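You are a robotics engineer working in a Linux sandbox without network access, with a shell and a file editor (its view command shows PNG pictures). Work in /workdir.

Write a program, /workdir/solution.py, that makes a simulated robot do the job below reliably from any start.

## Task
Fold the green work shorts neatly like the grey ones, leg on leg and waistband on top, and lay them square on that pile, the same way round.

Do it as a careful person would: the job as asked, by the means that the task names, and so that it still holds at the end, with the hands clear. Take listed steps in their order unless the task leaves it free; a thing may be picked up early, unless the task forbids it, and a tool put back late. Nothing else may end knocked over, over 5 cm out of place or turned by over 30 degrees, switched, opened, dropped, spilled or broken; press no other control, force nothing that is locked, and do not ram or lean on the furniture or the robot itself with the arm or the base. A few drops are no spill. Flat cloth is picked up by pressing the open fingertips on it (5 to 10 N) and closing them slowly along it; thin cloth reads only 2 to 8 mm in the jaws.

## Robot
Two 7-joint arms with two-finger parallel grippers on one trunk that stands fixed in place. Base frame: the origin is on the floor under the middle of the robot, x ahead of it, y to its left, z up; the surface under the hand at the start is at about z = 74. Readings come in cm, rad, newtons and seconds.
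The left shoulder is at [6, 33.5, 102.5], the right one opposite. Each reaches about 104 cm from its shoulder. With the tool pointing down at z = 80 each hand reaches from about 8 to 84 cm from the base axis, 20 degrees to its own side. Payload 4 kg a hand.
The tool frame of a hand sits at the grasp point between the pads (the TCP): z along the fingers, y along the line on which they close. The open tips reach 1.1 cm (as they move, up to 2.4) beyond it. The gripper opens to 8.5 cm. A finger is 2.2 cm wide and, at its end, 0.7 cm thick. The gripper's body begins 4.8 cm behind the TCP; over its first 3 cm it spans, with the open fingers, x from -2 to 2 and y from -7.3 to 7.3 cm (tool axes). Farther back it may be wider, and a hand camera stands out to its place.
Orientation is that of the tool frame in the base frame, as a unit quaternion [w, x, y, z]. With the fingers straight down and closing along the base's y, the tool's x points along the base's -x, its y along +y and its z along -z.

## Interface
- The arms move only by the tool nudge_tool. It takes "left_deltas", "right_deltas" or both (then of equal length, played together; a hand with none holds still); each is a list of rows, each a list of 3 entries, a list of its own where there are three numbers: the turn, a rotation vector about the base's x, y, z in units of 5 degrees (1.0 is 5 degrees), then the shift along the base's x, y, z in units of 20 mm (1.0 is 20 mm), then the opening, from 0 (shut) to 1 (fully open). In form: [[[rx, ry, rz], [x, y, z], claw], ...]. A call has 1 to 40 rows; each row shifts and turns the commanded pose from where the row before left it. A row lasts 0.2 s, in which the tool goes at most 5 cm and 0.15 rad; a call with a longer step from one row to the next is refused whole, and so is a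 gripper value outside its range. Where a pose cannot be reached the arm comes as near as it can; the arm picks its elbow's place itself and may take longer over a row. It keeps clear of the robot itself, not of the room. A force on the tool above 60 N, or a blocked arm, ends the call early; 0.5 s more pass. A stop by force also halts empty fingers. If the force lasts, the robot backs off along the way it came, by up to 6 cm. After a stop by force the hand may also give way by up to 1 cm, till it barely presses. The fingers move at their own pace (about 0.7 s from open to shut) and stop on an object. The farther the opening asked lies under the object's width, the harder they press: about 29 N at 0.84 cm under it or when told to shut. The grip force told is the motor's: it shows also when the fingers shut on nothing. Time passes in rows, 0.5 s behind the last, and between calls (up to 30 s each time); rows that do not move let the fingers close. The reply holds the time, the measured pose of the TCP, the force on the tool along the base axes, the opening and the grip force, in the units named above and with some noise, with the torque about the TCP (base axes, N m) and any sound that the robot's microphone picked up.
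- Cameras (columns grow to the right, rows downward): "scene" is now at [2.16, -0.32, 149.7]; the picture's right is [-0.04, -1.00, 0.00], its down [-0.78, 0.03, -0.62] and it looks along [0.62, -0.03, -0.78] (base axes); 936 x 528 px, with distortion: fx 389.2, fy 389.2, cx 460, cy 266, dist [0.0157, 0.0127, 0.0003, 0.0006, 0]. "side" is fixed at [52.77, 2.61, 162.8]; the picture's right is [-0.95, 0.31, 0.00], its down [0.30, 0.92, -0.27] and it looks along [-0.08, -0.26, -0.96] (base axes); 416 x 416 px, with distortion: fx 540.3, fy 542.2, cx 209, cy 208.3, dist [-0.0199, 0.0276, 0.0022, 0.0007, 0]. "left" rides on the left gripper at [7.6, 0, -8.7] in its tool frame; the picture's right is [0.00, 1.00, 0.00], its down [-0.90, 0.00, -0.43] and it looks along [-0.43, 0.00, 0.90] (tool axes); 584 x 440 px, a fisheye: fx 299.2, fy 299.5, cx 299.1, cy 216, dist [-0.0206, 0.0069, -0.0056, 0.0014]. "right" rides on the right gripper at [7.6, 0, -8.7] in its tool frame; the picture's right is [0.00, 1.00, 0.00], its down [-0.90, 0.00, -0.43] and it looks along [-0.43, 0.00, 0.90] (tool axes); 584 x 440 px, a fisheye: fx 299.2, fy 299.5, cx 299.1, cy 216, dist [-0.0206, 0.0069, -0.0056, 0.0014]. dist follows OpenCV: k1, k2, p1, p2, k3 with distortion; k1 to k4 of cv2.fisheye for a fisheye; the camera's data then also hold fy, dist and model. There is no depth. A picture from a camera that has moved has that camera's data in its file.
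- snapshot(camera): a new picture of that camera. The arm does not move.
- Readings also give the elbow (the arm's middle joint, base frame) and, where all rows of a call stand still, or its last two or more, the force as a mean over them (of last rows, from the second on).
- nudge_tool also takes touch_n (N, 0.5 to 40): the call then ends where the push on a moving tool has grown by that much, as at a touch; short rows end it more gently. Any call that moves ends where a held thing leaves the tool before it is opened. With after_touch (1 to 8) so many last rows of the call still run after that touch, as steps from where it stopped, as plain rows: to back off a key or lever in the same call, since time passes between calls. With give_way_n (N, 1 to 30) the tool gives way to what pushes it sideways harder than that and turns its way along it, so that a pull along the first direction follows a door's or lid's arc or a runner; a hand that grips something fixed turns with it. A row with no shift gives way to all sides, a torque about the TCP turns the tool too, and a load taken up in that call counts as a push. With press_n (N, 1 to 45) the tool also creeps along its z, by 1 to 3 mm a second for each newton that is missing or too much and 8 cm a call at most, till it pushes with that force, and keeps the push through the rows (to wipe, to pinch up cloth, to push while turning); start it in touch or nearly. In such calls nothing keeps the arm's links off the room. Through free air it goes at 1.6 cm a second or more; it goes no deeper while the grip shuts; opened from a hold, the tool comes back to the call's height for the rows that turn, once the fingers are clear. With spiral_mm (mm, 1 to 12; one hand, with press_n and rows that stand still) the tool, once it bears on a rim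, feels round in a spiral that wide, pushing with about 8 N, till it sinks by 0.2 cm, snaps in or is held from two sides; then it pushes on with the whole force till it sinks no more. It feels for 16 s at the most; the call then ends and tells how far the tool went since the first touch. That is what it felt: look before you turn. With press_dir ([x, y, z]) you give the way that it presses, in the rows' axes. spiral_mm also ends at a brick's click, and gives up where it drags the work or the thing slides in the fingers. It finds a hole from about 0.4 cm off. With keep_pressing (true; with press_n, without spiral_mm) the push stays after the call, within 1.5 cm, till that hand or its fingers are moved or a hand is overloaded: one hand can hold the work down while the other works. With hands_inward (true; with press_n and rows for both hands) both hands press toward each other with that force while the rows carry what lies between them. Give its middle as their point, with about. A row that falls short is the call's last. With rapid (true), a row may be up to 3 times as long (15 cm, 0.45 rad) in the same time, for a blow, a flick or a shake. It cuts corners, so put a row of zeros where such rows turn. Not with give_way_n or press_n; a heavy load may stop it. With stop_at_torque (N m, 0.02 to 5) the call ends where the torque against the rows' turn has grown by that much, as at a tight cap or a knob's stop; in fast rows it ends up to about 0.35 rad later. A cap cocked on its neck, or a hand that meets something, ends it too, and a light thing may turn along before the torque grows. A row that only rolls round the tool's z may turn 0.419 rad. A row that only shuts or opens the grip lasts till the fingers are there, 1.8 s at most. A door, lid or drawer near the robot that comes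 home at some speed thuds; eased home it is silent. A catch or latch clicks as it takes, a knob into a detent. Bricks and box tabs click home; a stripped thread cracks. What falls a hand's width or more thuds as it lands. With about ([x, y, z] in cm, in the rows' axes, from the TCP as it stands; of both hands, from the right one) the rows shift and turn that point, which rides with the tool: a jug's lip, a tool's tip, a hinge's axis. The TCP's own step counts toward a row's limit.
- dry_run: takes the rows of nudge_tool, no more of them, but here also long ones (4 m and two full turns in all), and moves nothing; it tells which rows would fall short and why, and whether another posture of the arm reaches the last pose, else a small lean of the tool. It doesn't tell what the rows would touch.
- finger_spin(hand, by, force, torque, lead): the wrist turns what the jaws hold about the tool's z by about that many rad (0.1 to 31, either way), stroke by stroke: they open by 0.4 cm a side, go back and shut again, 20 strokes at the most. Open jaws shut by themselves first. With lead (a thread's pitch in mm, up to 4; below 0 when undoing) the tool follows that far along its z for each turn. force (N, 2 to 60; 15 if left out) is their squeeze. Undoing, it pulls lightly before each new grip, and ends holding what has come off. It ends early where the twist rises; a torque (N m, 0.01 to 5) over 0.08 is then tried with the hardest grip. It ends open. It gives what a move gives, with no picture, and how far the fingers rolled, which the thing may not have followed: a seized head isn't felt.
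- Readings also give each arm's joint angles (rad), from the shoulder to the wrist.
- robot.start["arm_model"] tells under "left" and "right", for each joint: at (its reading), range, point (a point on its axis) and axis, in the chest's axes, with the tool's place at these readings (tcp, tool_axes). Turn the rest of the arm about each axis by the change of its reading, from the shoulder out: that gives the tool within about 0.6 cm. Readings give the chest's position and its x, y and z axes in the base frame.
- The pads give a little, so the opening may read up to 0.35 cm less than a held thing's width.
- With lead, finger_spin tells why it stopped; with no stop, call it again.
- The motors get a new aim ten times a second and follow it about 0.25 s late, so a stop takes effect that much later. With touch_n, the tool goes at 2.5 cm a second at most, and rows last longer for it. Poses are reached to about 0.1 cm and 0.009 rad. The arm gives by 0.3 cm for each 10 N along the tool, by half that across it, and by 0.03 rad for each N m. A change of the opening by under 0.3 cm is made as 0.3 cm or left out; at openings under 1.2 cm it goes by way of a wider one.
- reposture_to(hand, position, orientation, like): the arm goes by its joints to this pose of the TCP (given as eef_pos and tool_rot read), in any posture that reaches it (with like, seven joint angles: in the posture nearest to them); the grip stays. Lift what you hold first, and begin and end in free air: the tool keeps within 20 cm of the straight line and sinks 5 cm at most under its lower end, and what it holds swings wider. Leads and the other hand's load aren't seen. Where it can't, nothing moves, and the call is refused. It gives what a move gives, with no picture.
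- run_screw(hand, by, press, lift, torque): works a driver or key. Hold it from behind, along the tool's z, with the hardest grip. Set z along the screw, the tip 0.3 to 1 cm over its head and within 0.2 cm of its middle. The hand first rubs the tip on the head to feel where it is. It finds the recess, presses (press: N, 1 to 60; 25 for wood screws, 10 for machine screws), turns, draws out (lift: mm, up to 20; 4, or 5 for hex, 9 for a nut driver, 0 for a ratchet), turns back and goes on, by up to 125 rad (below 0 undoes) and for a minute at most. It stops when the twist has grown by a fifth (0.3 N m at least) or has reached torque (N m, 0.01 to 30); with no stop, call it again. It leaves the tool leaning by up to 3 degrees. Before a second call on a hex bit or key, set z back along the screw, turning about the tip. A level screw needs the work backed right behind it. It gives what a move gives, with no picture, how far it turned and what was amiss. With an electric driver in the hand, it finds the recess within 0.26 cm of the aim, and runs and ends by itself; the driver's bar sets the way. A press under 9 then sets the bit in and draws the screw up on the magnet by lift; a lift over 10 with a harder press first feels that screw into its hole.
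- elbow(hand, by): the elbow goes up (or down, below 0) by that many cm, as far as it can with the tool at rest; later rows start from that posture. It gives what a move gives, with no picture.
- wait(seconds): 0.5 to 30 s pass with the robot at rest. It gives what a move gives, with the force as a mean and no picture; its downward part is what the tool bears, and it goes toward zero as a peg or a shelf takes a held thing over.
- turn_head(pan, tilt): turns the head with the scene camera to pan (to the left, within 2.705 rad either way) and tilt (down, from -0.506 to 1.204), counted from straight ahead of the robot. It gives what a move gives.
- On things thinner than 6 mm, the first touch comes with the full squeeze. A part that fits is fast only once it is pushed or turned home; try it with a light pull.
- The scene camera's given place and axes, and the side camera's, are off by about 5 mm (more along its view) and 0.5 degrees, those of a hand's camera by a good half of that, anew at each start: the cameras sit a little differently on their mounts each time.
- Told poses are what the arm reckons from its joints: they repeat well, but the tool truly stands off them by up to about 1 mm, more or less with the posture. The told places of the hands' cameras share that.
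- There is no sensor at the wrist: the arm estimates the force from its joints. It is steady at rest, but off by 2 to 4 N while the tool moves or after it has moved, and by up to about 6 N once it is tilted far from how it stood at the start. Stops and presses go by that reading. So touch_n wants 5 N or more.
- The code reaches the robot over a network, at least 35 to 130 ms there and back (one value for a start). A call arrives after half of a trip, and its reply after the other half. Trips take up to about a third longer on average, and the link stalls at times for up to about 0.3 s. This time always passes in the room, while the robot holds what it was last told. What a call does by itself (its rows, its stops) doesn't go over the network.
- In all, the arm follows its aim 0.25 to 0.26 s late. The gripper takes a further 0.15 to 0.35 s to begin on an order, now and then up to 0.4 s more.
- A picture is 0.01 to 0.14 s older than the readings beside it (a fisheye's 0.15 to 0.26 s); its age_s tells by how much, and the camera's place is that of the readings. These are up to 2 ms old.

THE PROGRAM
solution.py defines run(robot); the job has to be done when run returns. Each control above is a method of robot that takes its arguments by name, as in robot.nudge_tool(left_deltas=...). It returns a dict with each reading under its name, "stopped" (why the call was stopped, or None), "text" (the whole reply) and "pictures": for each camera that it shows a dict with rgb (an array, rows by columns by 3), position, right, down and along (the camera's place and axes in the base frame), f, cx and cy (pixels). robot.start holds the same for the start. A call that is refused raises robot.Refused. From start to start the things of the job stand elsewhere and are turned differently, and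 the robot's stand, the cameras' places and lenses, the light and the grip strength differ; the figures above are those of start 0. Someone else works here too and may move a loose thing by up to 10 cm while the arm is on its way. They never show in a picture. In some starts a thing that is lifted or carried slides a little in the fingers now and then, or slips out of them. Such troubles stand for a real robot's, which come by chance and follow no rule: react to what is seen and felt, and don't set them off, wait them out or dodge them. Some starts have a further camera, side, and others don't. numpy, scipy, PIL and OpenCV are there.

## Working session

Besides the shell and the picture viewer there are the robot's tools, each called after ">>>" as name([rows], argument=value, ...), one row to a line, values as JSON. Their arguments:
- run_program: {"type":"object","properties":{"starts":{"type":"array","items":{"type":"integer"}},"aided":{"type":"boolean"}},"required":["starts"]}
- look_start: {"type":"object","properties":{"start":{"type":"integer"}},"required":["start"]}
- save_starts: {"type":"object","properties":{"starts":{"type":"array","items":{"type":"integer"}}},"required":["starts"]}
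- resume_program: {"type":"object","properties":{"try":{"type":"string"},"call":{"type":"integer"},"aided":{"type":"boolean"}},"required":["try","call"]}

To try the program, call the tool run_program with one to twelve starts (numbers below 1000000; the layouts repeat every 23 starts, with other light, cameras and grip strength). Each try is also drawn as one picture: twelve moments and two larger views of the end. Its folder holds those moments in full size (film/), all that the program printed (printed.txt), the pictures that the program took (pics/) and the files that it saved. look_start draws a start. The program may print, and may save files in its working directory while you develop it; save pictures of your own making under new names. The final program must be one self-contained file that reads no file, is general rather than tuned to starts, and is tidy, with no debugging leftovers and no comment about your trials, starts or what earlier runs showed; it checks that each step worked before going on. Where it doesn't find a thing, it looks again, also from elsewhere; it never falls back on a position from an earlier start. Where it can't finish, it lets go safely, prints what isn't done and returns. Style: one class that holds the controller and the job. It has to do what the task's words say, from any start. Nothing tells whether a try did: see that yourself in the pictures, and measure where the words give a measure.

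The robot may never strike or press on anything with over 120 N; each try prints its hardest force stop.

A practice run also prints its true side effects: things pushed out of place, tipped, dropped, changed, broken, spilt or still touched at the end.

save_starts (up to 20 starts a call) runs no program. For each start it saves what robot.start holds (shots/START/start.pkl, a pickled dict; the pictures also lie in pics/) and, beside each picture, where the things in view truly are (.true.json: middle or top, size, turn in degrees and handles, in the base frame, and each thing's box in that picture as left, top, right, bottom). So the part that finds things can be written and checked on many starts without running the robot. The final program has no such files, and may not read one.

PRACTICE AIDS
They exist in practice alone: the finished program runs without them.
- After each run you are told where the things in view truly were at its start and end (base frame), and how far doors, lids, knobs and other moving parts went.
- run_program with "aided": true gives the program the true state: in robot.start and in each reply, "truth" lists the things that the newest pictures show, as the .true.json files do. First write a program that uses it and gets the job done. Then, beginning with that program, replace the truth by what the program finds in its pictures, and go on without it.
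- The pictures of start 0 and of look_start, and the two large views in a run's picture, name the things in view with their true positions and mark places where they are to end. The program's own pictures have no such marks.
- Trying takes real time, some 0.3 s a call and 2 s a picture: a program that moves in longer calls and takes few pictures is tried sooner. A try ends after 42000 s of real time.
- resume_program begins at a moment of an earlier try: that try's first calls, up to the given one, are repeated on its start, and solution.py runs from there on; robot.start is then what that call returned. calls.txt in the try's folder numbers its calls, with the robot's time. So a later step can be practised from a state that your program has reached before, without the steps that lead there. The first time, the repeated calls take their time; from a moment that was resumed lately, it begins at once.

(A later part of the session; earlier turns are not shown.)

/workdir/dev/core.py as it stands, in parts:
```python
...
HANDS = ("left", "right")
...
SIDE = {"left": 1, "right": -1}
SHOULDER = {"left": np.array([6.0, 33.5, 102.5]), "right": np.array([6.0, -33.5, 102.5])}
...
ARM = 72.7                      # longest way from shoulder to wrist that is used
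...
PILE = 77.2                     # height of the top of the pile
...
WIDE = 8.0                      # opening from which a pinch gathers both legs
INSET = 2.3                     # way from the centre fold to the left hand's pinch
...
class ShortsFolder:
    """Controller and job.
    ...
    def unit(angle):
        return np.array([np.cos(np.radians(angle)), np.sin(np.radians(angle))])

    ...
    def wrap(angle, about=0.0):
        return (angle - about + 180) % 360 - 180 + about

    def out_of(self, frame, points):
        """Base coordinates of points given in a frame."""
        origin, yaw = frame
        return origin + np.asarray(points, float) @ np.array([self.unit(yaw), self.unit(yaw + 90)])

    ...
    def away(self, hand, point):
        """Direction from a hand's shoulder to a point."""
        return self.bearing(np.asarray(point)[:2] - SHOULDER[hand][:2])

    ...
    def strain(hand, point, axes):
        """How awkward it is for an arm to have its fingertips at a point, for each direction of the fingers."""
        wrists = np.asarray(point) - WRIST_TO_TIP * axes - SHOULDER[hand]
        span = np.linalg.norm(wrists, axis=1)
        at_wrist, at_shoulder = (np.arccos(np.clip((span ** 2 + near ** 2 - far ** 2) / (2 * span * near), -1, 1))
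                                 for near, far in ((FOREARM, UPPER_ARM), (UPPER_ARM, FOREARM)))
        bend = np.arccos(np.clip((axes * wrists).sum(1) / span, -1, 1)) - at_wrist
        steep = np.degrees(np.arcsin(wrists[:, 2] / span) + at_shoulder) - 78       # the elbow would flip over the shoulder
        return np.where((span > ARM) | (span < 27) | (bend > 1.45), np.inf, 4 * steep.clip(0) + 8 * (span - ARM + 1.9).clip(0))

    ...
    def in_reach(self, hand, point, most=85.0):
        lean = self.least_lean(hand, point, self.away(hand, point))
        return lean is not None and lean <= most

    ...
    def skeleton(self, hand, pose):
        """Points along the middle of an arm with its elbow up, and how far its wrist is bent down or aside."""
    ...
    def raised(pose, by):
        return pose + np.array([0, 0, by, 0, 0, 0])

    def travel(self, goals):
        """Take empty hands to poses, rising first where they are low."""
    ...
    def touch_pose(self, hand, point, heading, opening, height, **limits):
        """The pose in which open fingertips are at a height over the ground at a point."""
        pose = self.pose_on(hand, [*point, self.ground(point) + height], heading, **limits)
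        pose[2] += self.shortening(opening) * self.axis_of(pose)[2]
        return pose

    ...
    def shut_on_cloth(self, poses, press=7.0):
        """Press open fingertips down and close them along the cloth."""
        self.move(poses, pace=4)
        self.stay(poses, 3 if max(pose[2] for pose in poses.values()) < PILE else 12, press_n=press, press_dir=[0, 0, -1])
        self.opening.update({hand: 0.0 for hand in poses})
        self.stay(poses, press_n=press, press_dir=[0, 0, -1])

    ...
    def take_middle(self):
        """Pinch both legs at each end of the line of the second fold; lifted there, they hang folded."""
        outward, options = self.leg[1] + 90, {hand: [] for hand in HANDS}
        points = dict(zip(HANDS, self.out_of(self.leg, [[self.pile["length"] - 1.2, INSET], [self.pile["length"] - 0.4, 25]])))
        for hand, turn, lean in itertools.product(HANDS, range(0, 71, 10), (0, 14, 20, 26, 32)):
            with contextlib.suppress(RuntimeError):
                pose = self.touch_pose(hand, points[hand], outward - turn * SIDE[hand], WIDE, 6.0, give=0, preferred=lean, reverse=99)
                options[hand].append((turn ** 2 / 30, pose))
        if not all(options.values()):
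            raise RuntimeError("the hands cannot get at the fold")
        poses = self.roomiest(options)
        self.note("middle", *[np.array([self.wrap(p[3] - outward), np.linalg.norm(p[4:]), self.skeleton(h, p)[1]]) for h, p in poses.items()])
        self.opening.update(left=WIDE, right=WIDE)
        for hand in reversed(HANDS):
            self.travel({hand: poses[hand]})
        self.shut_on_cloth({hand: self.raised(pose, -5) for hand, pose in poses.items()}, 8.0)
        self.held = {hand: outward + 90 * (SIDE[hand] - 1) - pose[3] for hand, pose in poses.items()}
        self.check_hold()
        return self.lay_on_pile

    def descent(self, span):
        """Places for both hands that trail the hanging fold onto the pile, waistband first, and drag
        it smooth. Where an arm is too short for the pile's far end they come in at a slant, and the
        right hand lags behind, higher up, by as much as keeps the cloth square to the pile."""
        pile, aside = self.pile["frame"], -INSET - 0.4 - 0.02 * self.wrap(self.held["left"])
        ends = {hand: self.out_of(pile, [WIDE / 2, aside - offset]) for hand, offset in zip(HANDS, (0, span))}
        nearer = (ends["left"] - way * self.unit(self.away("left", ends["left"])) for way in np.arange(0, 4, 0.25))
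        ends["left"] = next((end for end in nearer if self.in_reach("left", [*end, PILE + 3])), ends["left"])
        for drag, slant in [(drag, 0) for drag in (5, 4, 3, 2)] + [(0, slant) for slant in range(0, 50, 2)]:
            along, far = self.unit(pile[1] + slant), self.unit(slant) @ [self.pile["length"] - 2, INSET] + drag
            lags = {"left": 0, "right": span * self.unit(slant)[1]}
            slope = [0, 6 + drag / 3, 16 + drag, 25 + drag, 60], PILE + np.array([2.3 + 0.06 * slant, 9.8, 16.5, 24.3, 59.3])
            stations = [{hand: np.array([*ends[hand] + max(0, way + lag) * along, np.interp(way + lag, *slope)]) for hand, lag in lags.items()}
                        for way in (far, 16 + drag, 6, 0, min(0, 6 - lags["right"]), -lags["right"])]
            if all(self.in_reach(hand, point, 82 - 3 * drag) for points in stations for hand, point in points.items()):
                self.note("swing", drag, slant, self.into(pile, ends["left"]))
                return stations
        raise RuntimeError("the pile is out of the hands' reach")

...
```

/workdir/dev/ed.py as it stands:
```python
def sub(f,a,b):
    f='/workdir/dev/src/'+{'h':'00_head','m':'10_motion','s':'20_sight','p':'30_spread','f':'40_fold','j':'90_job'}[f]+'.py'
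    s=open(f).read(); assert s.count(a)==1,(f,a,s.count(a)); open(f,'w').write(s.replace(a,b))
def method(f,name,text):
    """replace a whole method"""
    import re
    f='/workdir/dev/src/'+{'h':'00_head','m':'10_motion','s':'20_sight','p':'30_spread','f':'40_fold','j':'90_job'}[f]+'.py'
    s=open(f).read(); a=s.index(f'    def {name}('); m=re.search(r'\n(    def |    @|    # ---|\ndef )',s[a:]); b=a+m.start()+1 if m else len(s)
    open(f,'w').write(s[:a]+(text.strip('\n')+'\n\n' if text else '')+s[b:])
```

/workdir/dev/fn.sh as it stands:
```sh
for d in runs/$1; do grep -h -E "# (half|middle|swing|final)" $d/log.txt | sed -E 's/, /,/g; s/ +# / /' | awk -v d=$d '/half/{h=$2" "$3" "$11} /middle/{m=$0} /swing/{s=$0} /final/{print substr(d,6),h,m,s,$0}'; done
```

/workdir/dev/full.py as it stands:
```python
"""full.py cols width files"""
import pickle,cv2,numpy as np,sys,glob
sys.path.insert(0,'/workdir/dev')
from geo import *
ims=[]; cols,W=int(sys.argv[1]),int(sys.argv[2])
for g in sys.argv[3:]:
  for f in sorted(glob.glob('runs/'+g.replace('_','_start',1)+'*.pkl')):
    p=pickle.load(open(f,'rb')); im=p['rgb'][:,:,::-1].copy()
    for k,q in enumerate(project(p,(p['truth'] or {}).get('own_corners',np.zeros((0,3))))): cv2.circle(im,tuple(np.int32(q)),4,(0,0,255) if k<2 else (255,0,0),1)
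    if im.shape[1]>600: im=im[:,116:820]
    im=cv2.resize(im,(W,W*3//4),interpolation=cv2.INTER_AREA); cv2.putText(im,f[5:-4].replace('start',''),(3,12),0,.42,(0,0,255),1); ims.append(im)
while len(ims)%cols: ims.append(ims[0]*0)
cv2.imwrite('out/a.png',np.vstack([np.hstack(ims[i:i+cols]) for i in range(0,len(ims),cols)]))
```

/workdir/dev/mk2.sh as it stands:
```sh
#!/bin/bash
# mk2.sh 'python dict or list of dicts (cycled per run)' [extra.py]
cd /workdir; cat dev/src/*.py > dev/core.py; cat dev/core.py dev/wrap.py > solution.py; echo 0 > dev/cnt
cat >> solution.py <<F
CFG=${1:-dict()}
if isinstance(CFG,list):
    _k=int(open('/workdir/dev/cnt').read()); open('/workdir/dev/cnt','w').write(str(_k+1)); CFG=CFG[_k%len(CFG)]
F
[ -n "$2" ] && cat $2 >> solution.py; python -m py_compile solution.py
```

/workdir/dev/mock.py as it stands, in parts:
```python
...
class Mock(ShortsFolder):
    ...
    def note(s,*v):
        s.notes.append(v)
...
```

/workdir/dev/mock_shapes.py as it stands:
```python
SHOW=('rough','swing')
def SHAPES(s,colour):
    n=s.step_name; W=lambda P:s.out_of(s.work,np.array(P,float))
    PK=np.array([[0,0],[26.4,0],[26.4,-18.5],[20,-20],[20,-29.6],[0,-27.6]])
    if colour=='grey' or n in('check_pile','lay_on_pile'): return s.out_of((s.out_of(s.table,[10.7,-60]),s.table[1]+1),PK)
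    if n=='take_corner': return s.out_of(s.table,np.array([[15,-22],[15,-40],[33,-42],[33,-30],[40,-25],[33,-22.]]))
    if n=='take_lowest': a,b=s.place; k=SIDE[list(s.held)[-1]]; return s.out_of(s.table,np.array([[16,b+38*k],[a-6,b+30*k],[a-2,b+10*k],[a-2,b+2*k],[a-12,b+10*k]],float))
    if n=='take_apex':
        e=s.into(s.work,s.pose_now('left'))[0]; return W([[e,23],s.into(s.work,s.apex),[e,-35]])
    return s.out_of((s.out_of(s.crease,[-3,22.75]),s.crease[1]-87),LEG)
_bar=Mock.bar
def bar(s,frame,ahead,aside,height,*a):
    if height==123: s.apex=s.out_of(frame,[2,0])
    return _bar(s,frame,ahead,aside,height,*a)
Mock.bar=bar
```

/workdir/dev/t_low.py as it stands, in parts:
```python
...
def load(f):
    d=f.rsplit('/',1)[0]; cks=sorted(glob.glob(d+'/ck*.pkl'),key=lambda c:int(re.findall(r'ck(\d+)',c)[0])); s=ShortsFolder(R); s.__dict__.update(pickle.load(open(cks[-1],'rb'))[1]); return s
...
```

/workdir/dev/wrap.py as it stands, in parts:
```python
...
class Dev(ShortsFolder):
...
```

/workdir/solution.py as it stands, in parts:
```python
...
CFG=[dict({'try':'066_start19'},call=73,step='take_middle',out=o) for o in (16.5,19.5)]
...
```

View /workdir/out/a.png

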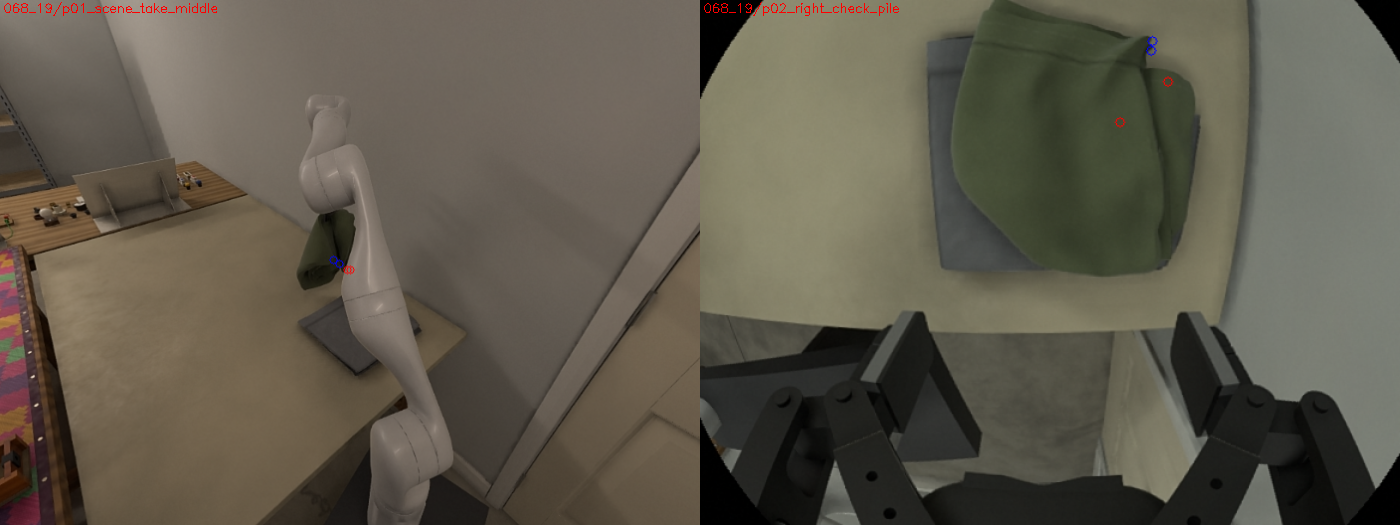

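```bash
cd /workdir && cat > dev/t_mid.py <<'E'
import sys; sys.path.insert(0,'/workdir/dev')
from t_low import *
def states(globs,step):
    for f in sorted(g for a in globs for g in glob.glob(f'runs/{a}/ck*.pkl')):
        n,st=pickle.load(open(f,'rb'))
        if n==step: s=ShortsFolder(R); s.__dict__.update(st); yield f,s
if __name__=='__main__':
  for f,s in states(sys.argv[1:],'take_middle'):
    out=s.leg[1]+90; pts=dict(zip(HANDS,s.out_of(s.leg,[[25.3,INSET],[26,25]]))); O={h:[] for h in HANDS}
    for h,turn,lean in itertools.product(HANDS,range(0,81,10),(-10,0,8,14,20,26,32,38)):
        try: p=s.touch_pose(h,pts[h],out-turn*SIDE[h],WIDE,6.,give=0,preferred=lean,reverse=99); O[h].append((turn,round(np.linalg.norm(p[4:])),*s.skeleton(h,p)))
        except RuntimeError: pass
    print(f[5:],'out %.0f awayR %.0f awayL %.0f dR %.0f dL %.0f'%(out,s.away('right',pts['right']),s.away('left',pts['left']),*[np.linalg.norm(pts[h]-SHOULDER[h][:2]) for h in('right','left')]))
    for rt in (0,10):
        line=''
        for lt in (0,20,30,40,50,60,70):
            c=[(round(np.linalg.norm(l[2][:,None]-r[2],axis=2).min(),1),l[1],round(l[3]),r[1],round(r[3])) for l in O['left'] for r in O['right'] if l[0]==lt and r[0]==rt and l[3]>32 and r[3]>22]
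            if c: m=max(c); line+=f' | {lt}: {m[0]} L{m[1]}/{m[2]} R{m[3]}/{m[4]}'
        print('  rt',rt,line)
E
python dev/t_mid.py '066*' 065_start45 065_start14 064_start5
```

```text
065_start14/ck76.pkl out 12 awayR 18 awayL -57 dR 60 dL 63
  rt 0  | 0: 15.0 L14/57 R14/33 | 20: 16.1 L38/40 R14/33 | 30: 17.6 L26/33 R14/33 | 40: 19.0 L20/33 R14/33 | 50: 17.0 L14/39 R8/44 | 60: 17.4 L14/38 R0/59 | 70: 17.1 L14/37 R0/59
  rt 10  | 0: 15.2 L14/57 R14/33 | 20: 16.4 L14/49 R14/33 | 30: 17.9 L26/33 R14/33 | 40: 19.3 L20/33 R14/33 | 50: 17.3 L14/39 R8/44 | 60: 17.4 L14/38 R0/59 | 70: 17.1 L14/37 R0/59
065_start45/ck75.pkl out 16 awayR 6 awayL -61 dR 59 dL 76
  rt 0  | 20: 12.4 L23/70 R20/22 | 30: 14.6 L17/69 R20/22 | 40: 15.0 L14/69 R14/33 | 50: 16.3 L32/34 R20/22 | 60: 18.1 L26/37 R20/22 | 70: 19.2 L26/34 R14/33
  rt 10  | 20: 12.5 L23/70 R20/25 | 30: 14.7 L17/69 R20/25 | 40: 15.0 L14/69 R14/35 | 50: 16.4 L32/34 R20/25 | 60: 18.3 L26/37 R20/25 | 70: 19.6 L26/34 R20/25
066_start10/ck92.pkl out 18 awayR 17 awayL -53 dR 66 dL 68
  rt 0  | 0: 14.4 L20/64 R20/29 | 20: 15.4 L26/47 R20/29 | 30: 17.8 L38/36 R20/29 | 40: 18.5 L26/33 R20/29 | 50: 16.5 L20/36 R8/53 | 60: 16.5 L20/33 R8/53 | 70: 16.4 L20/32 R8/53
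  rt 10  | 0: 14.6 L20/64 R20/30 | 20: 15.6 L26/47 R20/30 | 30: 18.1 L38/36 R20/30 | 40: 19.3 L26/33 R20/30 | 50: 16.8 L20/36 R14/41 | 60: 16.9 L20/33 R14/41 | 70: 16.8 L20/32 R14/41
066_start12/ck73.pkl out 20 awayR 28 awayL -44 dR 72 dL 58
  rt 0  | 0: 15.8 L32/48 R26/26 | 20: 20.3 L38/35 R26/26 | 30: 12.1 L14/37 R14/51 | 40: 12.5 L14/34 R14/51 | 50: 9.8 L8/42 R14/51 | 60: 9.9 L8/42 R8/64 | 70: 9.9 L8/42 R8/64
  rt 10  | 0: 16.5 L32/48 R26/26 | 20: 20.5 L38/35 R20/38 | 30: 12.8 L14/37 R14/50 | 40: 13.3 L14/34 R14/50 | 50: 10.6 L8/42 R14/50 | 60: 10.6 L8/42 R14/50 | 70: 10.6 L8/42 R14/50
066_start15/ck75.pkl out 9 awayR 29 awayL -44 dR 69 dL 53
  rt 0  | 0: 20.3 L38/40 R26/27 | 20: 12.9 L8/38 R8/59 | 30: 13.2 L8/37 R8/59 | 40: 13.4 L8/36 R8/59 | 50: 13.7 L8/35 R0/77 | 60: 13.9 L8/35 R0/77 | 70: 13.8 L8/36 R1/79
  rt 10  | 0: 20.8 L38/40 R20/34 | 20: 13.4 L8/38 R8/59 | 30: 13.7 L8/37 R8/59 | 40: 13.9 L8/36 R8/59 | 50: 14.0 L8/35 R8/59 | 60: 14.1 L8/35 R8/59 | 70: 14.0 L8/36 R8/59
066_start16/ck89.pkl out 8 awayR 31 awayL -40 dR 71 dL 50
  rt 0  | 0: 21.2 L38/37 R20/42 | 20: 13.1 L8/34 R3/76 | 30: 13.6 L8/33 R3/76 | 40: 13.9 L8/33 R3/76 | 50: 14.1 L8/32 R3/76 | 60: 14.3 L8/33 R3/76 | 70: 14.3 L8/34 R3/76
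  rt 10  | 0: 21.7 L38/37 R14/50 | 20: 13.6 L8/34 R8/63 | 30: 13.9 L8/33 R8/63 | 40: 14.2 L8/33 R8/63 | 50: 14.4 L8/32 R8/63 | 60: 14.5 L8/33 R8/63 | 70: 14.5 L8/34 R3/76
066_start18/ck73.pkl out 40 awayR 44 awayL -25 dR 87 dL 50
  rt 0  | 0: 7.8 L38/47 R38/26 | 20: 12.5 L38/35 R38/26 | 30: 4.0 L8/35 R30/46 | 40: 4.5 L8/33 R30/46 | 50: 4.9 L8/32 R30/46 | 60: 3.7 L10/62 R30/46 | 70: 4.1 L10/62 R32/41
  rt 10  | 0: 9.7 L38/47 R38/27 | 20: 14.8 L38/35 R38/27 | 30: 6.6 L8/35 R38/27 | 40: 7.2 L8/33 R38/27 | 50: 7.7 L8/32 R38/27 | 60: 4.5 L0/45 R38/27 | 70: 4.5 L0/45 R38/27
066_start19/ck73.pkl out 9 awayR 3 awayL -64 dR 55 dL 74
  rt 0  | 0: 11.6 L16/82 R14/27 | 20: 13.8 L11/74 R14/27 | 30: 14.5 L9/73 R14/27 | 40: 14.5 L8/73 R8/38 | 50: 15.7 L26/35 R14/27 | 60: 17.0 L20/42 R14/27 | 70: 18.1 L20/41 R14/27
  rt 10  | 0: 11.6 L16/82 R14/28 | 20: 13.8 L11/74 R14/28 | 30: 14.7 L9/73 R14/28 | 40: 14.5 L14/60 R14/28 | 50: 15.8 L26/35 R14/28 | 60: 17.1 L20/42 R14/28 | 70: 18.8 L20/41 R14/28
066_start2/ck73.pkl out 21 awayR 10 awayL -61 dR 58 dL 73
  rt 0  | 20: 13.7 L13/75 R14/31 | 30: 14.0 L10/74 R14/31 | 40: 14.5 L14/63 R14/31 | 50: 15.1 L14/59 R14/31 | 60: 16.7 L26/34 R14/31 | 70: 16.9 L20/42 R14/31
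  rt 10  | 20: 14.3 L14/74 R20/23 | 30: 14.5 L14/68 R20/23 | 40: 14.5 L14/63 R14/33 | 50: 15.7 L32/34 R20/23 | 60: 17.7 L26/34 R20/23 | 70: 17.5 L20/42 R14/33
066_start20/ck76.pkl out 14 awayR 11 awayL -58 dR 61 dL 71
  rt 0  | 0: 14.1 L14/74 R14/35 | 20: 14.9 L14/63 R14/35 | 30: 15.9 L20/51 R20/24 | 40: 17.3 L26/38 R20/24 | 50: 17.4 L20/41 R14/35 | 60: 17.8 L20/38 R8/46 | 70: 17.5 L20/37 R8/46
  rt 10  | 0: 14.2 L14/74 R14/36 | 20: 15.1 L14/63 R14/36 | 30: 16.1 L20/51 R20/25 | 40: 17.5 L26/38 R20/25 | 50: 17.9 L20/41 R14/36 | 60: 18.0 L20/38 R8/47 | 70: 17.9 L20/37 R8/47
066_start40/ck90.pkl out 4 awayR 24 awayL -45 dR 69 dL 57
  rt 0  | 0: 20.4 L38/38 R20/37 | 20: 15.6 L14/33 R8/60 | 30: 13.3 L8/41 R8/60 | 40: 13.5 L8/40 R8/60 | 50: 13.8 L8/40 R0/77 | 60: 14.0 L8/40 R0/77 | 70: 14.0 L8/41 R1/80
  rt 10  | 0: 21.1 L38/38 R20/35 | 20: 16.1 L14/33 R8/59 | 30: 13.8 L8/41 R8/59 | 40: 14.0 L8/40 R8/59 | 50: 14.1 L8/40 R8/59 | 60: 14.2 L8/40 R8/59 | 70: 14.1 L8/41 R8/59
066_start44/ck91.pkl out 8 awayR 6 awayL -62 dR 57 dL 72
  rt 0  | 0: 13.5 L13/76 R14/29 | 20: 14.4 L8/73 R8/40 | 30: 14.9 L14/60 R14/29 | 40: 15.8 L14/56 R14/29 | 50: 17.0 L20/42 R14/29 | 60: 18.4 L20/39 R14/29 | 70: 19.1 L20/39 R8/40
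  rt 10  | 0: 13.6 L13/76 R14/30 | 20: 14.5 L8/73 R8/41 | 30: 15.0 L14/60 R14/30 | 40: 15.9 L14/56 R14/30 | 50: 17.2 L20/42 R14/30 | 60: 18.9 L20/39 R14/30 | 70: 19.2 L20/39 R8/41
```

```bash
cd /workdir/dev && cat > z.py <<'E'
from ed import *
sub('m' if False else 'm','''        bend = np.arccos(np.clip((axes * wrists).sum(1) / span, -1, 1)) - at_wrist
''','''        bend = np.degrees(np.arccos(np.clip((axes * wrists).sum(1) / span, -1, 1)) - at_wrist)
''')
sub('m','''        return np.where((span > ARM) | (span < 27) | (bend > 1.45), np.inf, 4 * steep.clip(0) + 8 * (span - ARM + 1.9).clip(0))''',
'''        cost = 4 * steep.clip(0) + 8 * (span - ARM + 1.9).clip(0) + 2 * (15 - bend).clip(0)
        return np.where((span > ARM) | (span < 27) | (bend > 83) | (bend < 6), np.inf, cost)''')
sub('f','self.in_reach(hand, point, 82 - 3 * drag)','self.in_reach(hand, point, 74 - 2 * drag)')
sub('f','''[[self.pile["length"] - 1.2, INSET], [self.pile["length"] - 0.4, 25]]''','''[[self.pile["length"] - 1.1, INSET], [self.pile["length"] - 0.4, 25]]''')
sub('f','''ends = {hand: self.out_of(pile, [WIDE / 2, aside - offset]) for hand, offset in zip(HANDS, (0, span))}''','''ends = dict(zip(HANDS, self.out_of(pile, [[WIDE / 2 + 0.2, aside], [WIDE / 2 - 0.4, aside - span]])))''')
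E
python z.py; cd ..; cat > dev/x_mid.py <<'E'
def take_middle(self):
    outward=self.leg[1]+90
    points = dict(zip(HANDS, self.out_of(self.leg, [[self.pile["length"] - 1.1, INSET], [self.pile["length"] - 0.4, 25]])))
    poses={h:self.touch_pose(h,points[h],outward-CFG[h][0]*SIDE[h],WIDE,6.,give=0,preferred=CFG[h][1],reverse=99) for h in HANDS}
    self.note("middle", *[np.array([self.wrap(p[3] - outward), np.linalg.norm(p[4:]), self.skeleton(h, p)[1]]) for h, p in poses.items()])
    self.opening.update(left=WIDE, right=WIDE)
    for hand in reversed(HANDS): self.travel({hand: poses[hand]})
    self.shut_on_cloth({hand: self.raised(pose, -5) for hand, pose in poses.items()}, 8.0)
    self.held = {hand: 90 * (SIDE[hand] - 1)+CFG[hand][2]*SIDE[hand] for hand, pose in poses.items()}
    return self.lay_on_pile
Dev.take_middle=take_middle
E
bash dev/mk2.sh "[dict({'try':'066_start19'},call=73,step='take_middle',left=l,right=r) for l,r in (((30,9,30),(30,14,0)),((30,9,30),(0,8,0)))]" dev/x_mid.py; python dev/mock.py | cut -c1-250
```

```text
0 t=139 check_pile [4, 25, 40] [3, 0, 4, -3]
1 t=139 check_pile [4, 25, 40] [3, 0, 4, -3] take_middle.gap=14 lay_on_pile.gap=15
2 t=141 check_pile [4, 25, 40] [0, 0, 4, -3] take_middle.gap=14 lay_on_pile.gap=14
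3 t=138 check_pile [4, 25, 40] [5, 0, 4, -3] lay_on_pile.gap=15
4 t=138 check_pile [4, 25, 40] [5, 0, 4, -3] lay_on_pile.gap=15
5 t=138 check_pile [1, 45, 26] [0, 42, 4, -3] lay_on_pile.gap=12
6 t=137 check_pile [4, 25, 40] [5, 0, 4, -3]
7 t=138 check_pile [4, 25, 40] [5, 0, 4, -3] lay_on_pile.gap=14
8 t=143 check_pile [4, 25, 40] [0, 28, 3, -1] lay_on_pile.l.bend=-14 check_pile.l.bend=-14
9 t=139 check_pile [4, 25, 40] [5, 0, 4, -3] lay_on_pile.gap=15
10 t=140 check_pile [4, 25, 40] [0, 4, 4, -3]
11 t=138 check_pile [4, 25, 40] [5, 0, 4, -3] lay_on_pile.gap=15
12 t=139 check_pile [4, 25, 40] [5, 0, 4, -3] lay_on_pile.gap=14
13 t=139 check_pile [4, 25, 40] [5, 0, 4, -3] lay_on_pile.gap=15
14 t=139 check_pile [4, 25, 40] [5, 0, 4, -3] turn_over.r.steep=90 lay_again.r.steep=90 take_middle.gap=15
15 t=137 check_pile [4, 25, 40] [5, 0, 4, -3]
16 t=138 check_pile [4, 25, 40] [5, 0, 4, -3] stretch.l.steep=90
17 t=136 check_pile [4, 25, 40] [5, 0, 4, -3]
18 t=139 check_pile [-2, 45, 40] [3, 0, 4, -3] stretch.l.steep=91 lay_on_pile.gap=14
19 t=140 check_pile [4, 25, 40] [0, 16, 4, -4] take_middle.gap=14 lay_on_pile.gap=15
20 t=139 check_pile [4, 25, 40] [0, 6, 4, -3] take_middle.gap=13 lay_on_pile.gap=14
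21 t=139 check_pile [4, 25, 40] [0, 6, 4, -3] lay_on_pile.l.bend=12
22 t=140 check_pile [4, 25, 40] [0, 16, 4, -4] survey.r.steep=103 take_middle.gap=14 lay_on_pile.gap=14 lay_on_pile.l.bend=4 check_pile.l.bend=4
```

>>> resume_program(try="066_start19", call=73, aided=true)

```text
start 19: the program ran to its end; ended at 191 s after 16 calls; force stops 0; side effects: none; picture: runs/069_start19/film.png
truly, at the start (base frame, cm): green shorts middle [51.5, -25.6, 77.3], its own corners (two of the hem, then the upper outer ends) [[47.5, -22.9, 74.1], [43.6, -34.0, 74.1], [53.2, -39.4, 74.4], [61.2, -26.5, 74.3]], the middle of its top edge [50.7, -33.5, 74.1], 18% lying open; notched end middle [53.6, 15.2, 82.5], turned -104.0 degrees; folded grey shorts middle [38.1, -73.6, 76.4], turned -103.0 degrees; folded grey shorts middle [35.9, -74.6, 74.8], turned -105.0 degrees; plain end middle [54.8, 19.9, 82.5], turned -104.0 degrees; sample box middle [71.7, 11.2, 82.6], turned -104.0 degrees
truly, at the end (base frame, cm): green shorts middle [36.6, -69.4, 78.6], its own corners (two of the hem, then the upper outer ends) [[39.2, -83.3, 78.5], [34.1, -81.7, 77.4], [52.0, -76.4, 80.0], [52.1, -77.3, 77.8]], the middle of its top edge [54.7, -59.2, 77.4], 29% lying open; notched end middle [53.6, 15.2, 82.5], turned -104.0 degrees; plain end middle [54.8, 19.9, 82.5], turned -104.0 degrees; folded grey shorts middle [38.1, -73.6, 76.4], turned -103.0 degrees; sample box middle [71.7, 11.2, 82.6], turned -104.0 degrees; folded grey shorts middle [35.9, -74.6, 74.8], turned -105.0 degrees; plywood back middle [60.6, 37.1, 81.1], turned -104.0 degrees
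```

>>> resume_program(try="066_start19", call=73, aided=true)

```text
start 19: the program ran to its end; ended at 194 s after 17 calls; force stops 0; side effects: none; picture: runs/070_start19/film.png
truly, at the start (base frame, cm): green shorts middle [51.5, -25.6, 77.3], its own corners (two of the hem, then the upper outer ends) [[47.5, -22.9, 74.1], [43.6, -34.0, 74.1], [53.2, -39.4, 74.4], [61.2, -26.5, 74.3]], the middle of its top edge [50.7, -33.5, 74.1], 18% lying open; notched end middle [53.6, 15.2, 82.5], turned -104.0 degrees; folded grey shorts middle [38.1, -73.6, 76.4], turned -103.0 degrees; folded grey shorts middle [35.9, -74.6, 74.8], turned -105.0 degrees; plain end middle [54.8, 19.9, 82.5], turned -104.0 degrees; sample box middle [71.7, 11.2, 82.6], turned -104.0 degrees
truly, at the end (base frame, cm): green shorts middle [37.3, -69.7, 78.4], its own corners (two of the hem, then the upper outer ends) [[42.7, -84.1, 78.0], [35.5, -82.6, 77.5], [51.6, -76.7, 79.8], [50.8, -78.2, 78.1]], the middle of its top edge [54.9, -60.1, 77.8], 29% lying open; notched end middle [53.6, 15.2, 82.5], turned -104.0 degrees; plain end middle [54.8, 19.9, 82.5], turned -104.0 degrees; folded grey shorts middle [38.1, -73.6, 76.4], turned -103.0 degrees; folded grey shorts middle [35.9, -74.6, 74.8], turned -105.0 degrees; sample box middle [71.7, 11.2, 82.6], turned -104.0 degrees; plywood back middle [60.6, 37.1, 81.1], turned -104.0 degrees
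```

```bash
cd /workdir; bash dev/fn.sh '069*'; bash dev/fn.sh '070*'; cut -c1-200 runs/070_start19/log.txt;  python dev/full.py 2 700 069_19/p01 069_19/p02 070_19/p01 070_19/p02
```

```text
069_start19   middle [-30.0,10.0,72.6] [30.0,14.0,33.4]  swing 0 18 [4.2,-3.3]  final [-3.1,0.3] 4.1 29.6 27.2 -2.8 edges [[-2.8,3.4],[0.6,2.0]] out 0.7 715.4
070_start19   middle [-30.0,10.0,72.6] [0.0,8.0,37.7]  swing 0 18 [4.2,-3.3]  final [-1.6,0.4] 3.9 27.8 28.6 -1.8 edges [[-1.4,2.3],[-0.2,1.7]] out 0.8 722.7
== take_middle at call 73 t=0
   # middle [-30.0, 10.0, 72.6] [0.0, 8.0, 37.7]
  74 t=153/6  r [60.5, -30.6, 81.5] F[0, -1, 2] g8.04  
  75 t=157/11  l [37.7, -33.1, 81.4] F[0, 0, 0] g8.0  
  76 t=158/16  l [37.9, -33.2, 76.5] F[0, 1, 2] g8.0 r [60.5, -30.7, 76.5] F[-1, -1, 2] g8.04  
  77 t=159/30 P l [37.9, -33.2, 75.8] F[1, -1, 3] g8.04 r [60.5, -30.7, 75.8] F[0, -1, 3] g8.04  
  78 t=163/99 P l [38.3, -33.1, 77.0] F[4, 4, 7] g0.92 r [60.3, -30.6, 76.9] F[-4, 0, 9] g0.88  
== lay_on_pile at call 78 t=163
   # swing 0 18 [4.2, -3.3]
  79 t=164/119  l [38.0, -33.1, 81.2] F[1, 2, 0] g0.8 r [60.2, -30.8, 81.4] F[-4, -1, 0] g0.64  
  80 t=170/225  l [54.9, -55.4, 105.7] F[-1, -2, -2] g0.72 r [56.8, -76.9, 113.8] F[0, 0, -1] g0.64  
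  81 t=172/248   
  82 snap p01 scene [[58.5, -84.2, 93.6], [51.9, -82.8, 96.5], [63.4, -75.4, 87.3], [60.1, -77.0, 87.1]] 114.2
   # parcel 22.0 520.5
  83 t=178/350  l [31.4, -57.8, 82.1] F[2, -1, -1] g0.68 r [26.6, -79.9, 83.0] F[-1, 0, 1] g0.64  
  84 t=179/376  l [31.4, -57.8, 82.2] F[2, -1, -1] g3.48 r [26.6, -79.9, 82.9] F[-1, 0, 1] g3.56  
  85 t=181/392  l [29.3, -50.4, 92.4] F[1, 0, 0] g3.48 r [26.6, -79.9, 96.9] F[-2, 0, 0] g3.52  
== check_pile at call 85 t=181
  86 t=186/399  l [49.0, 10.2, 102.4] F[0, -1, 0] g3.48 r [29.6, -73.8, 102.3] F[-1, 0, 0] g3.52  
  87 t=190/406  r [34.9, -69.3, 106.5] F[-2, 0, 0] g8.53  
  88 snap p02 right [[42.7, -84.1, 78.0], [35.5, -82.6, 77.5], [51.6, -76.7, 79.8], [50.8, -78.2, 78.1]] 81.7
   # final [-1.6, 0.4] 3.9 27.8 28.6 -1.8 edges [[-1.4, 2.3], [-0.2, 1.7]] out 0.8 722.7
  89 t=192/410  l [49.0, 10.1, 102.4] F[0, -1, 0] g4.96 r [34.8, -69.4, 106.5] F[-2, 0, 0] g5.04  
  90 t=194/413  r [29.7, -73.7, 102.4] F[-2, 1, 1] g5.04  
END
```

View /workdir/out/a.png

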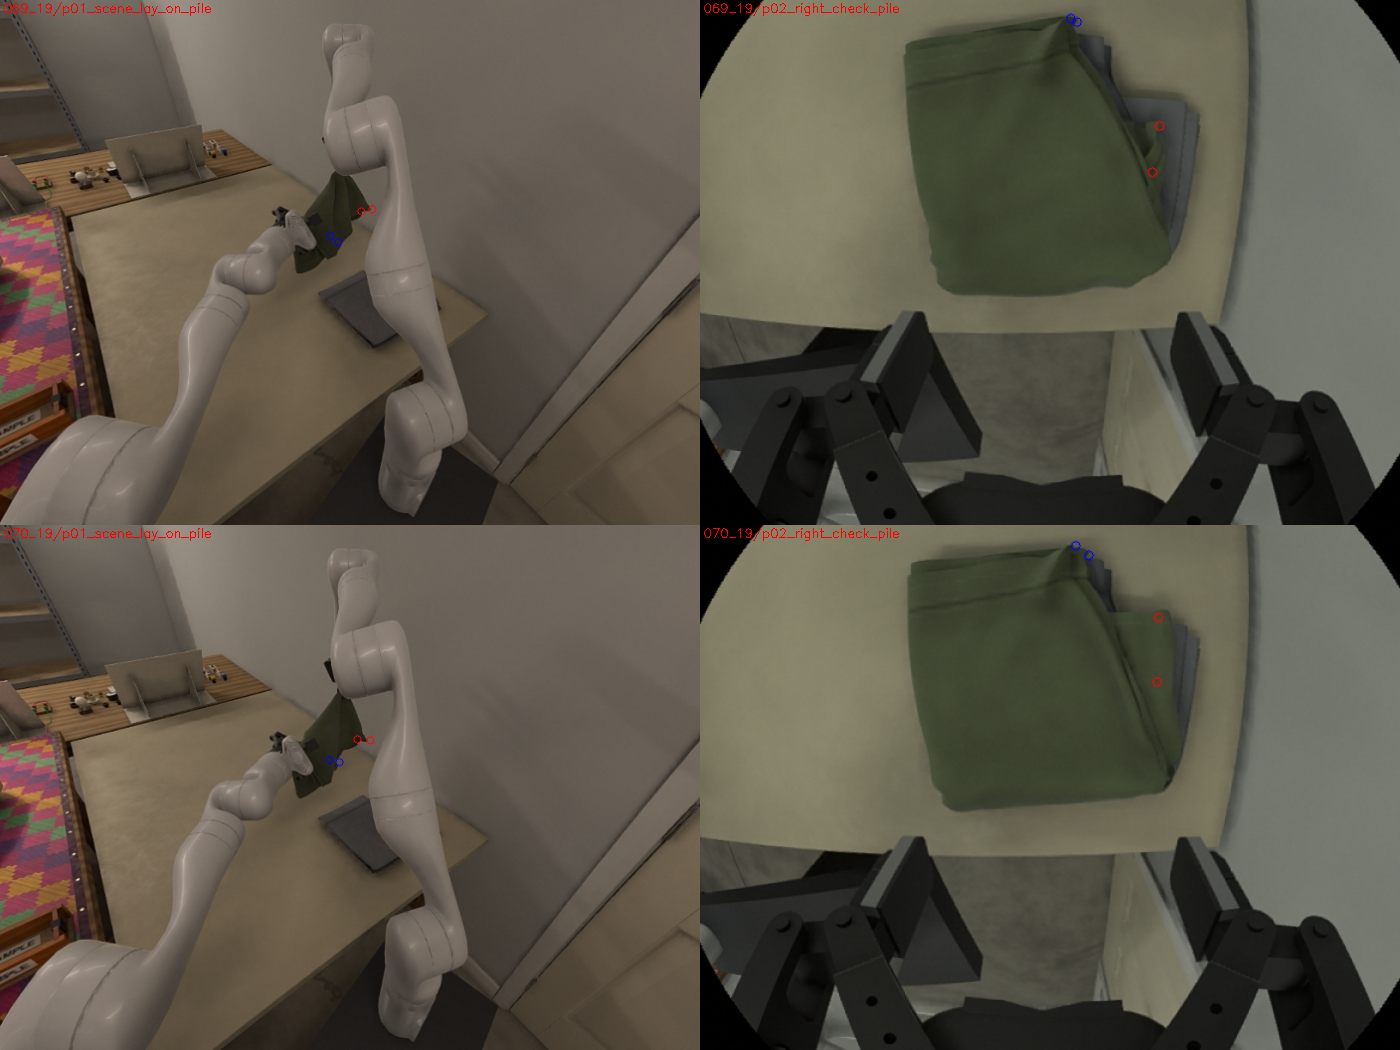

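View /workdir/runs/070_start19/film.png

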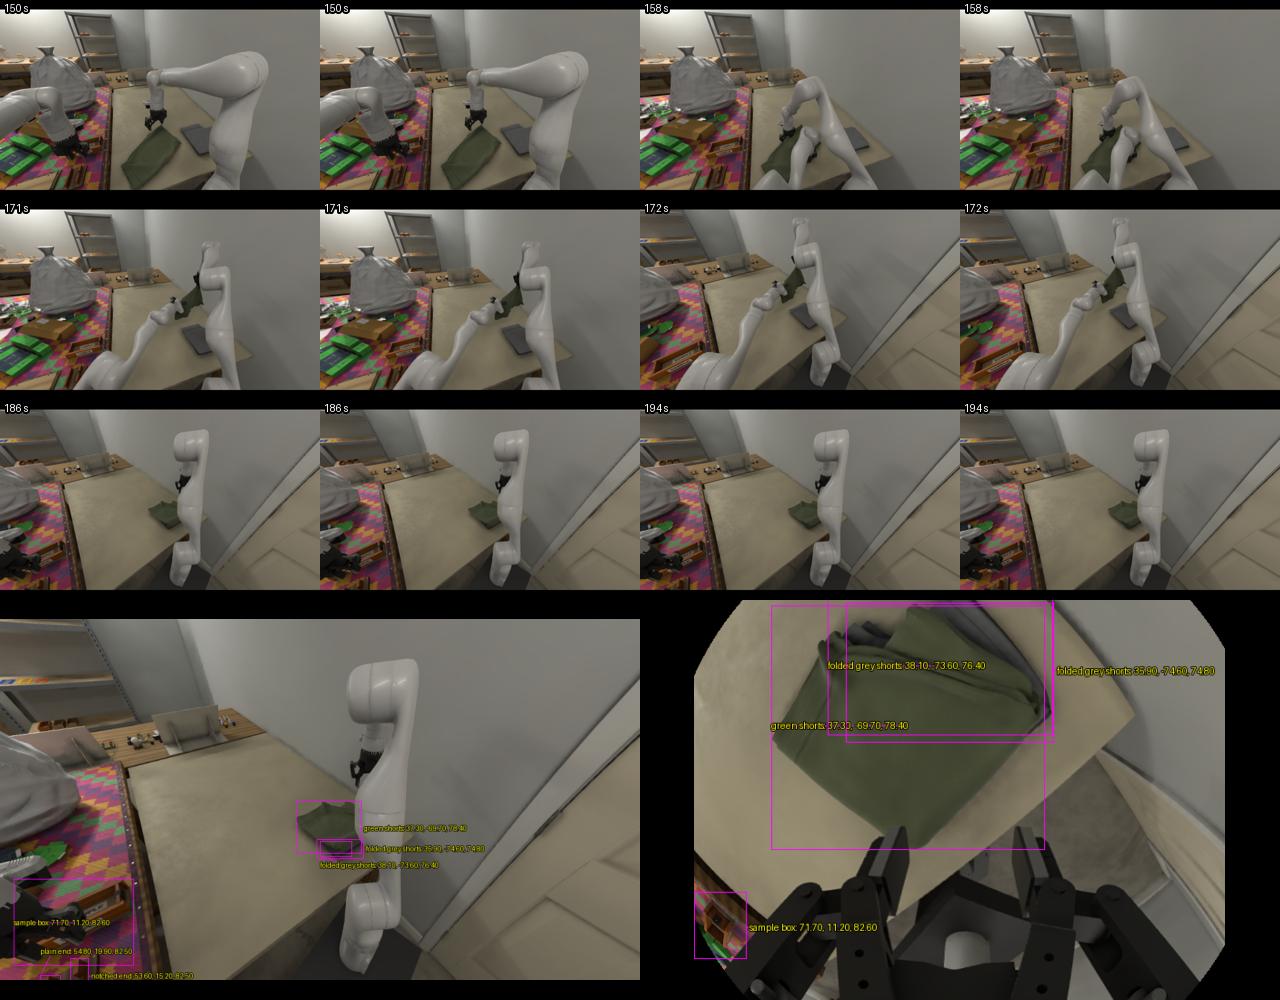

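```bash
cd /workdir && cat > dev/x_des.py <<'E'
def descent(self,span):
    pile=self.pile['frame']; s=CFG['slant']; end=self.out_of(pile,[4.2,-INSET-1.4-0.02*self.wrap(self.held['left'])])
    st=[]
    for w,h,k in CFG['path']:
        left=end+w*self.unit(pile[1]+s); right=left+span*self.unit(pile[1]-91.5+k*s)
        st.append({'left':np.array([*left,PILE+h]),'right':np.array([*right,PILE+h])})
    self.note('swing',s,CFG['path'])
    return st
Dev.descent=descent
E
cat dev/x_mid.py dev/x_des.py > dev/x2.py
bash dev/mk2.sh "[dict({'try':'066_start19'},call=73,step='take_middle',left=(30,9,30),right=(0,8,0),slant=s,path=p,stop=['put_down']) for s,p in ((24,[(25,24.3,1),(19,16.5,1),(8,9.8,1),(2,5,.7),(0,3.5,-.3),(0,3,0)]),(24,[(25,24.3,0),(19,16.5,-.2),(8,9.8,-.4),(2,5,-.4),(0,3,0)]))]" dev/x2.py
```

```text
(no output)
```

>>> resume_program(try="066_start19", call=73, aided=true)

```text
start 19: the program ran to its end; ended at 192 s after 17 calls; force stops 0; side effects: none; picture: runs/071_start19/film.png
truly, at the start (base frame, cm): green shorts middle [51.5, -25.6, 77.3], its own corners (two of the hem, then the upper outer ends) [[47.5, -22.9, 74.1], [43.6, -34.0, 74.1], [53.2, -39.4, 74.4], [61.2, -26.5, 74.3]], the middle of its top edge [50.7, -33.5, 74.1], 18% lying open; notched end middle [53.6, 15.2, 82.5], turned -104.0 degrees; folded grey shorts middle [38.1, -73.6, 76.4], turned -103.0 degrees; folded grey shorts middle [35.9, -74.6, 74.8], turned -105.0 degrees; plain end middle [54.8, 19.9, 82.5], turned -104.0 degrees; sample box middle [71.7, 11.2, 82.6], turned -104.0 degrees
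truly, at the end (base frame, cm): green shorts middle [35.9, -70.5, 78.3], its own corners (two of the hem, then the upper outer ends) [[40.8, -86.7, 78.7], [36.8, -87.6, 78.4], [49.5, -78.5, 80.4], [48.8, -79.1, 78.2]], the middle of its top edge [54.0, -61.8, 78.3], 29% lying open; notched end middle [53.6, 15.2, 82.5], turned -104.0 degrees; plain end middle [54.8, 19.9, 82.5], turned -104.0 degrees; folded grey shorts middle [38.1, -73.6, 76.4], turned -103.0 degrees; folded grey shorts middle [35.9, -74.6, 74.8], turned -105.0 degrees; sample box middle [71.7, 11.2, 82.6], turned -104.0 degrees; plywood back middle [60.6, 37.1, 81.1], turned -104.0 degrees
```

>>> resume_program(try="066_start19", call=73, aided=true)

```text
start 19: the program ran to its end; ended at 192 s after 17 calls; force stops 0; side effects: none; picture: runs/072_start19/film.png
truly, at the start (base frame, cm): green shorts middle [51.5, -25.6, 77.3], its own corners (two of the hem, then the upper outer ends) [[47.5, -22.9, 74.1], [43.6, -34.0, 74.1], [53.2, -39.4, 74.4], [61.2, -26.5, 74.3]], the middle of its top edge [50.7, -33.5, 74.1], 18% lying open; notched end middle [53.6, 15.2, 82.5], turned -104.0 degrees; folded grey shorts middle [38.1, -73.6, 76.4], turned -103.0 degrees; folded grey shorts middle [35.9, -74.6, 74.8], turned -105.0 degrees; plain end middle [54.8, 19.9, 82.5], turned -104.0 degrees; sample box middle [71.7, 11.2, 82.6], turned -104.0 degrees
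truly, at the end (base frame, cm): green shorts middle [36.4, -69.6, 78.5], its own corners (two of the hem, then the upper outer ends) [[41.7, -82.0, 77.3], [36.0, -78.5, 77.3], [50.6, -77.0, 80.4], [49.7, -77.3, 77.9]], the middle of its top edge [54.2, -60.1, 77.7], 29% lying open; notched end middle [53.6, 15.2, 82.5], turned -104.0 degrees; plain end middle [54.8, 19.9, 82.5], turned -104.0 degrees; folded grey shorts middle [38.1, -73.6, 76.4], turned -103.0 degrees; folded grey shorts middle [35.9, -74.6, 74.8], turned -105.0 degrees; sample box middle [71.7, 11.2, 82.6], turned -104.0 degrees; plywood back middle [60.6, 37.1, 81.1], turned -104.0 degrees
```

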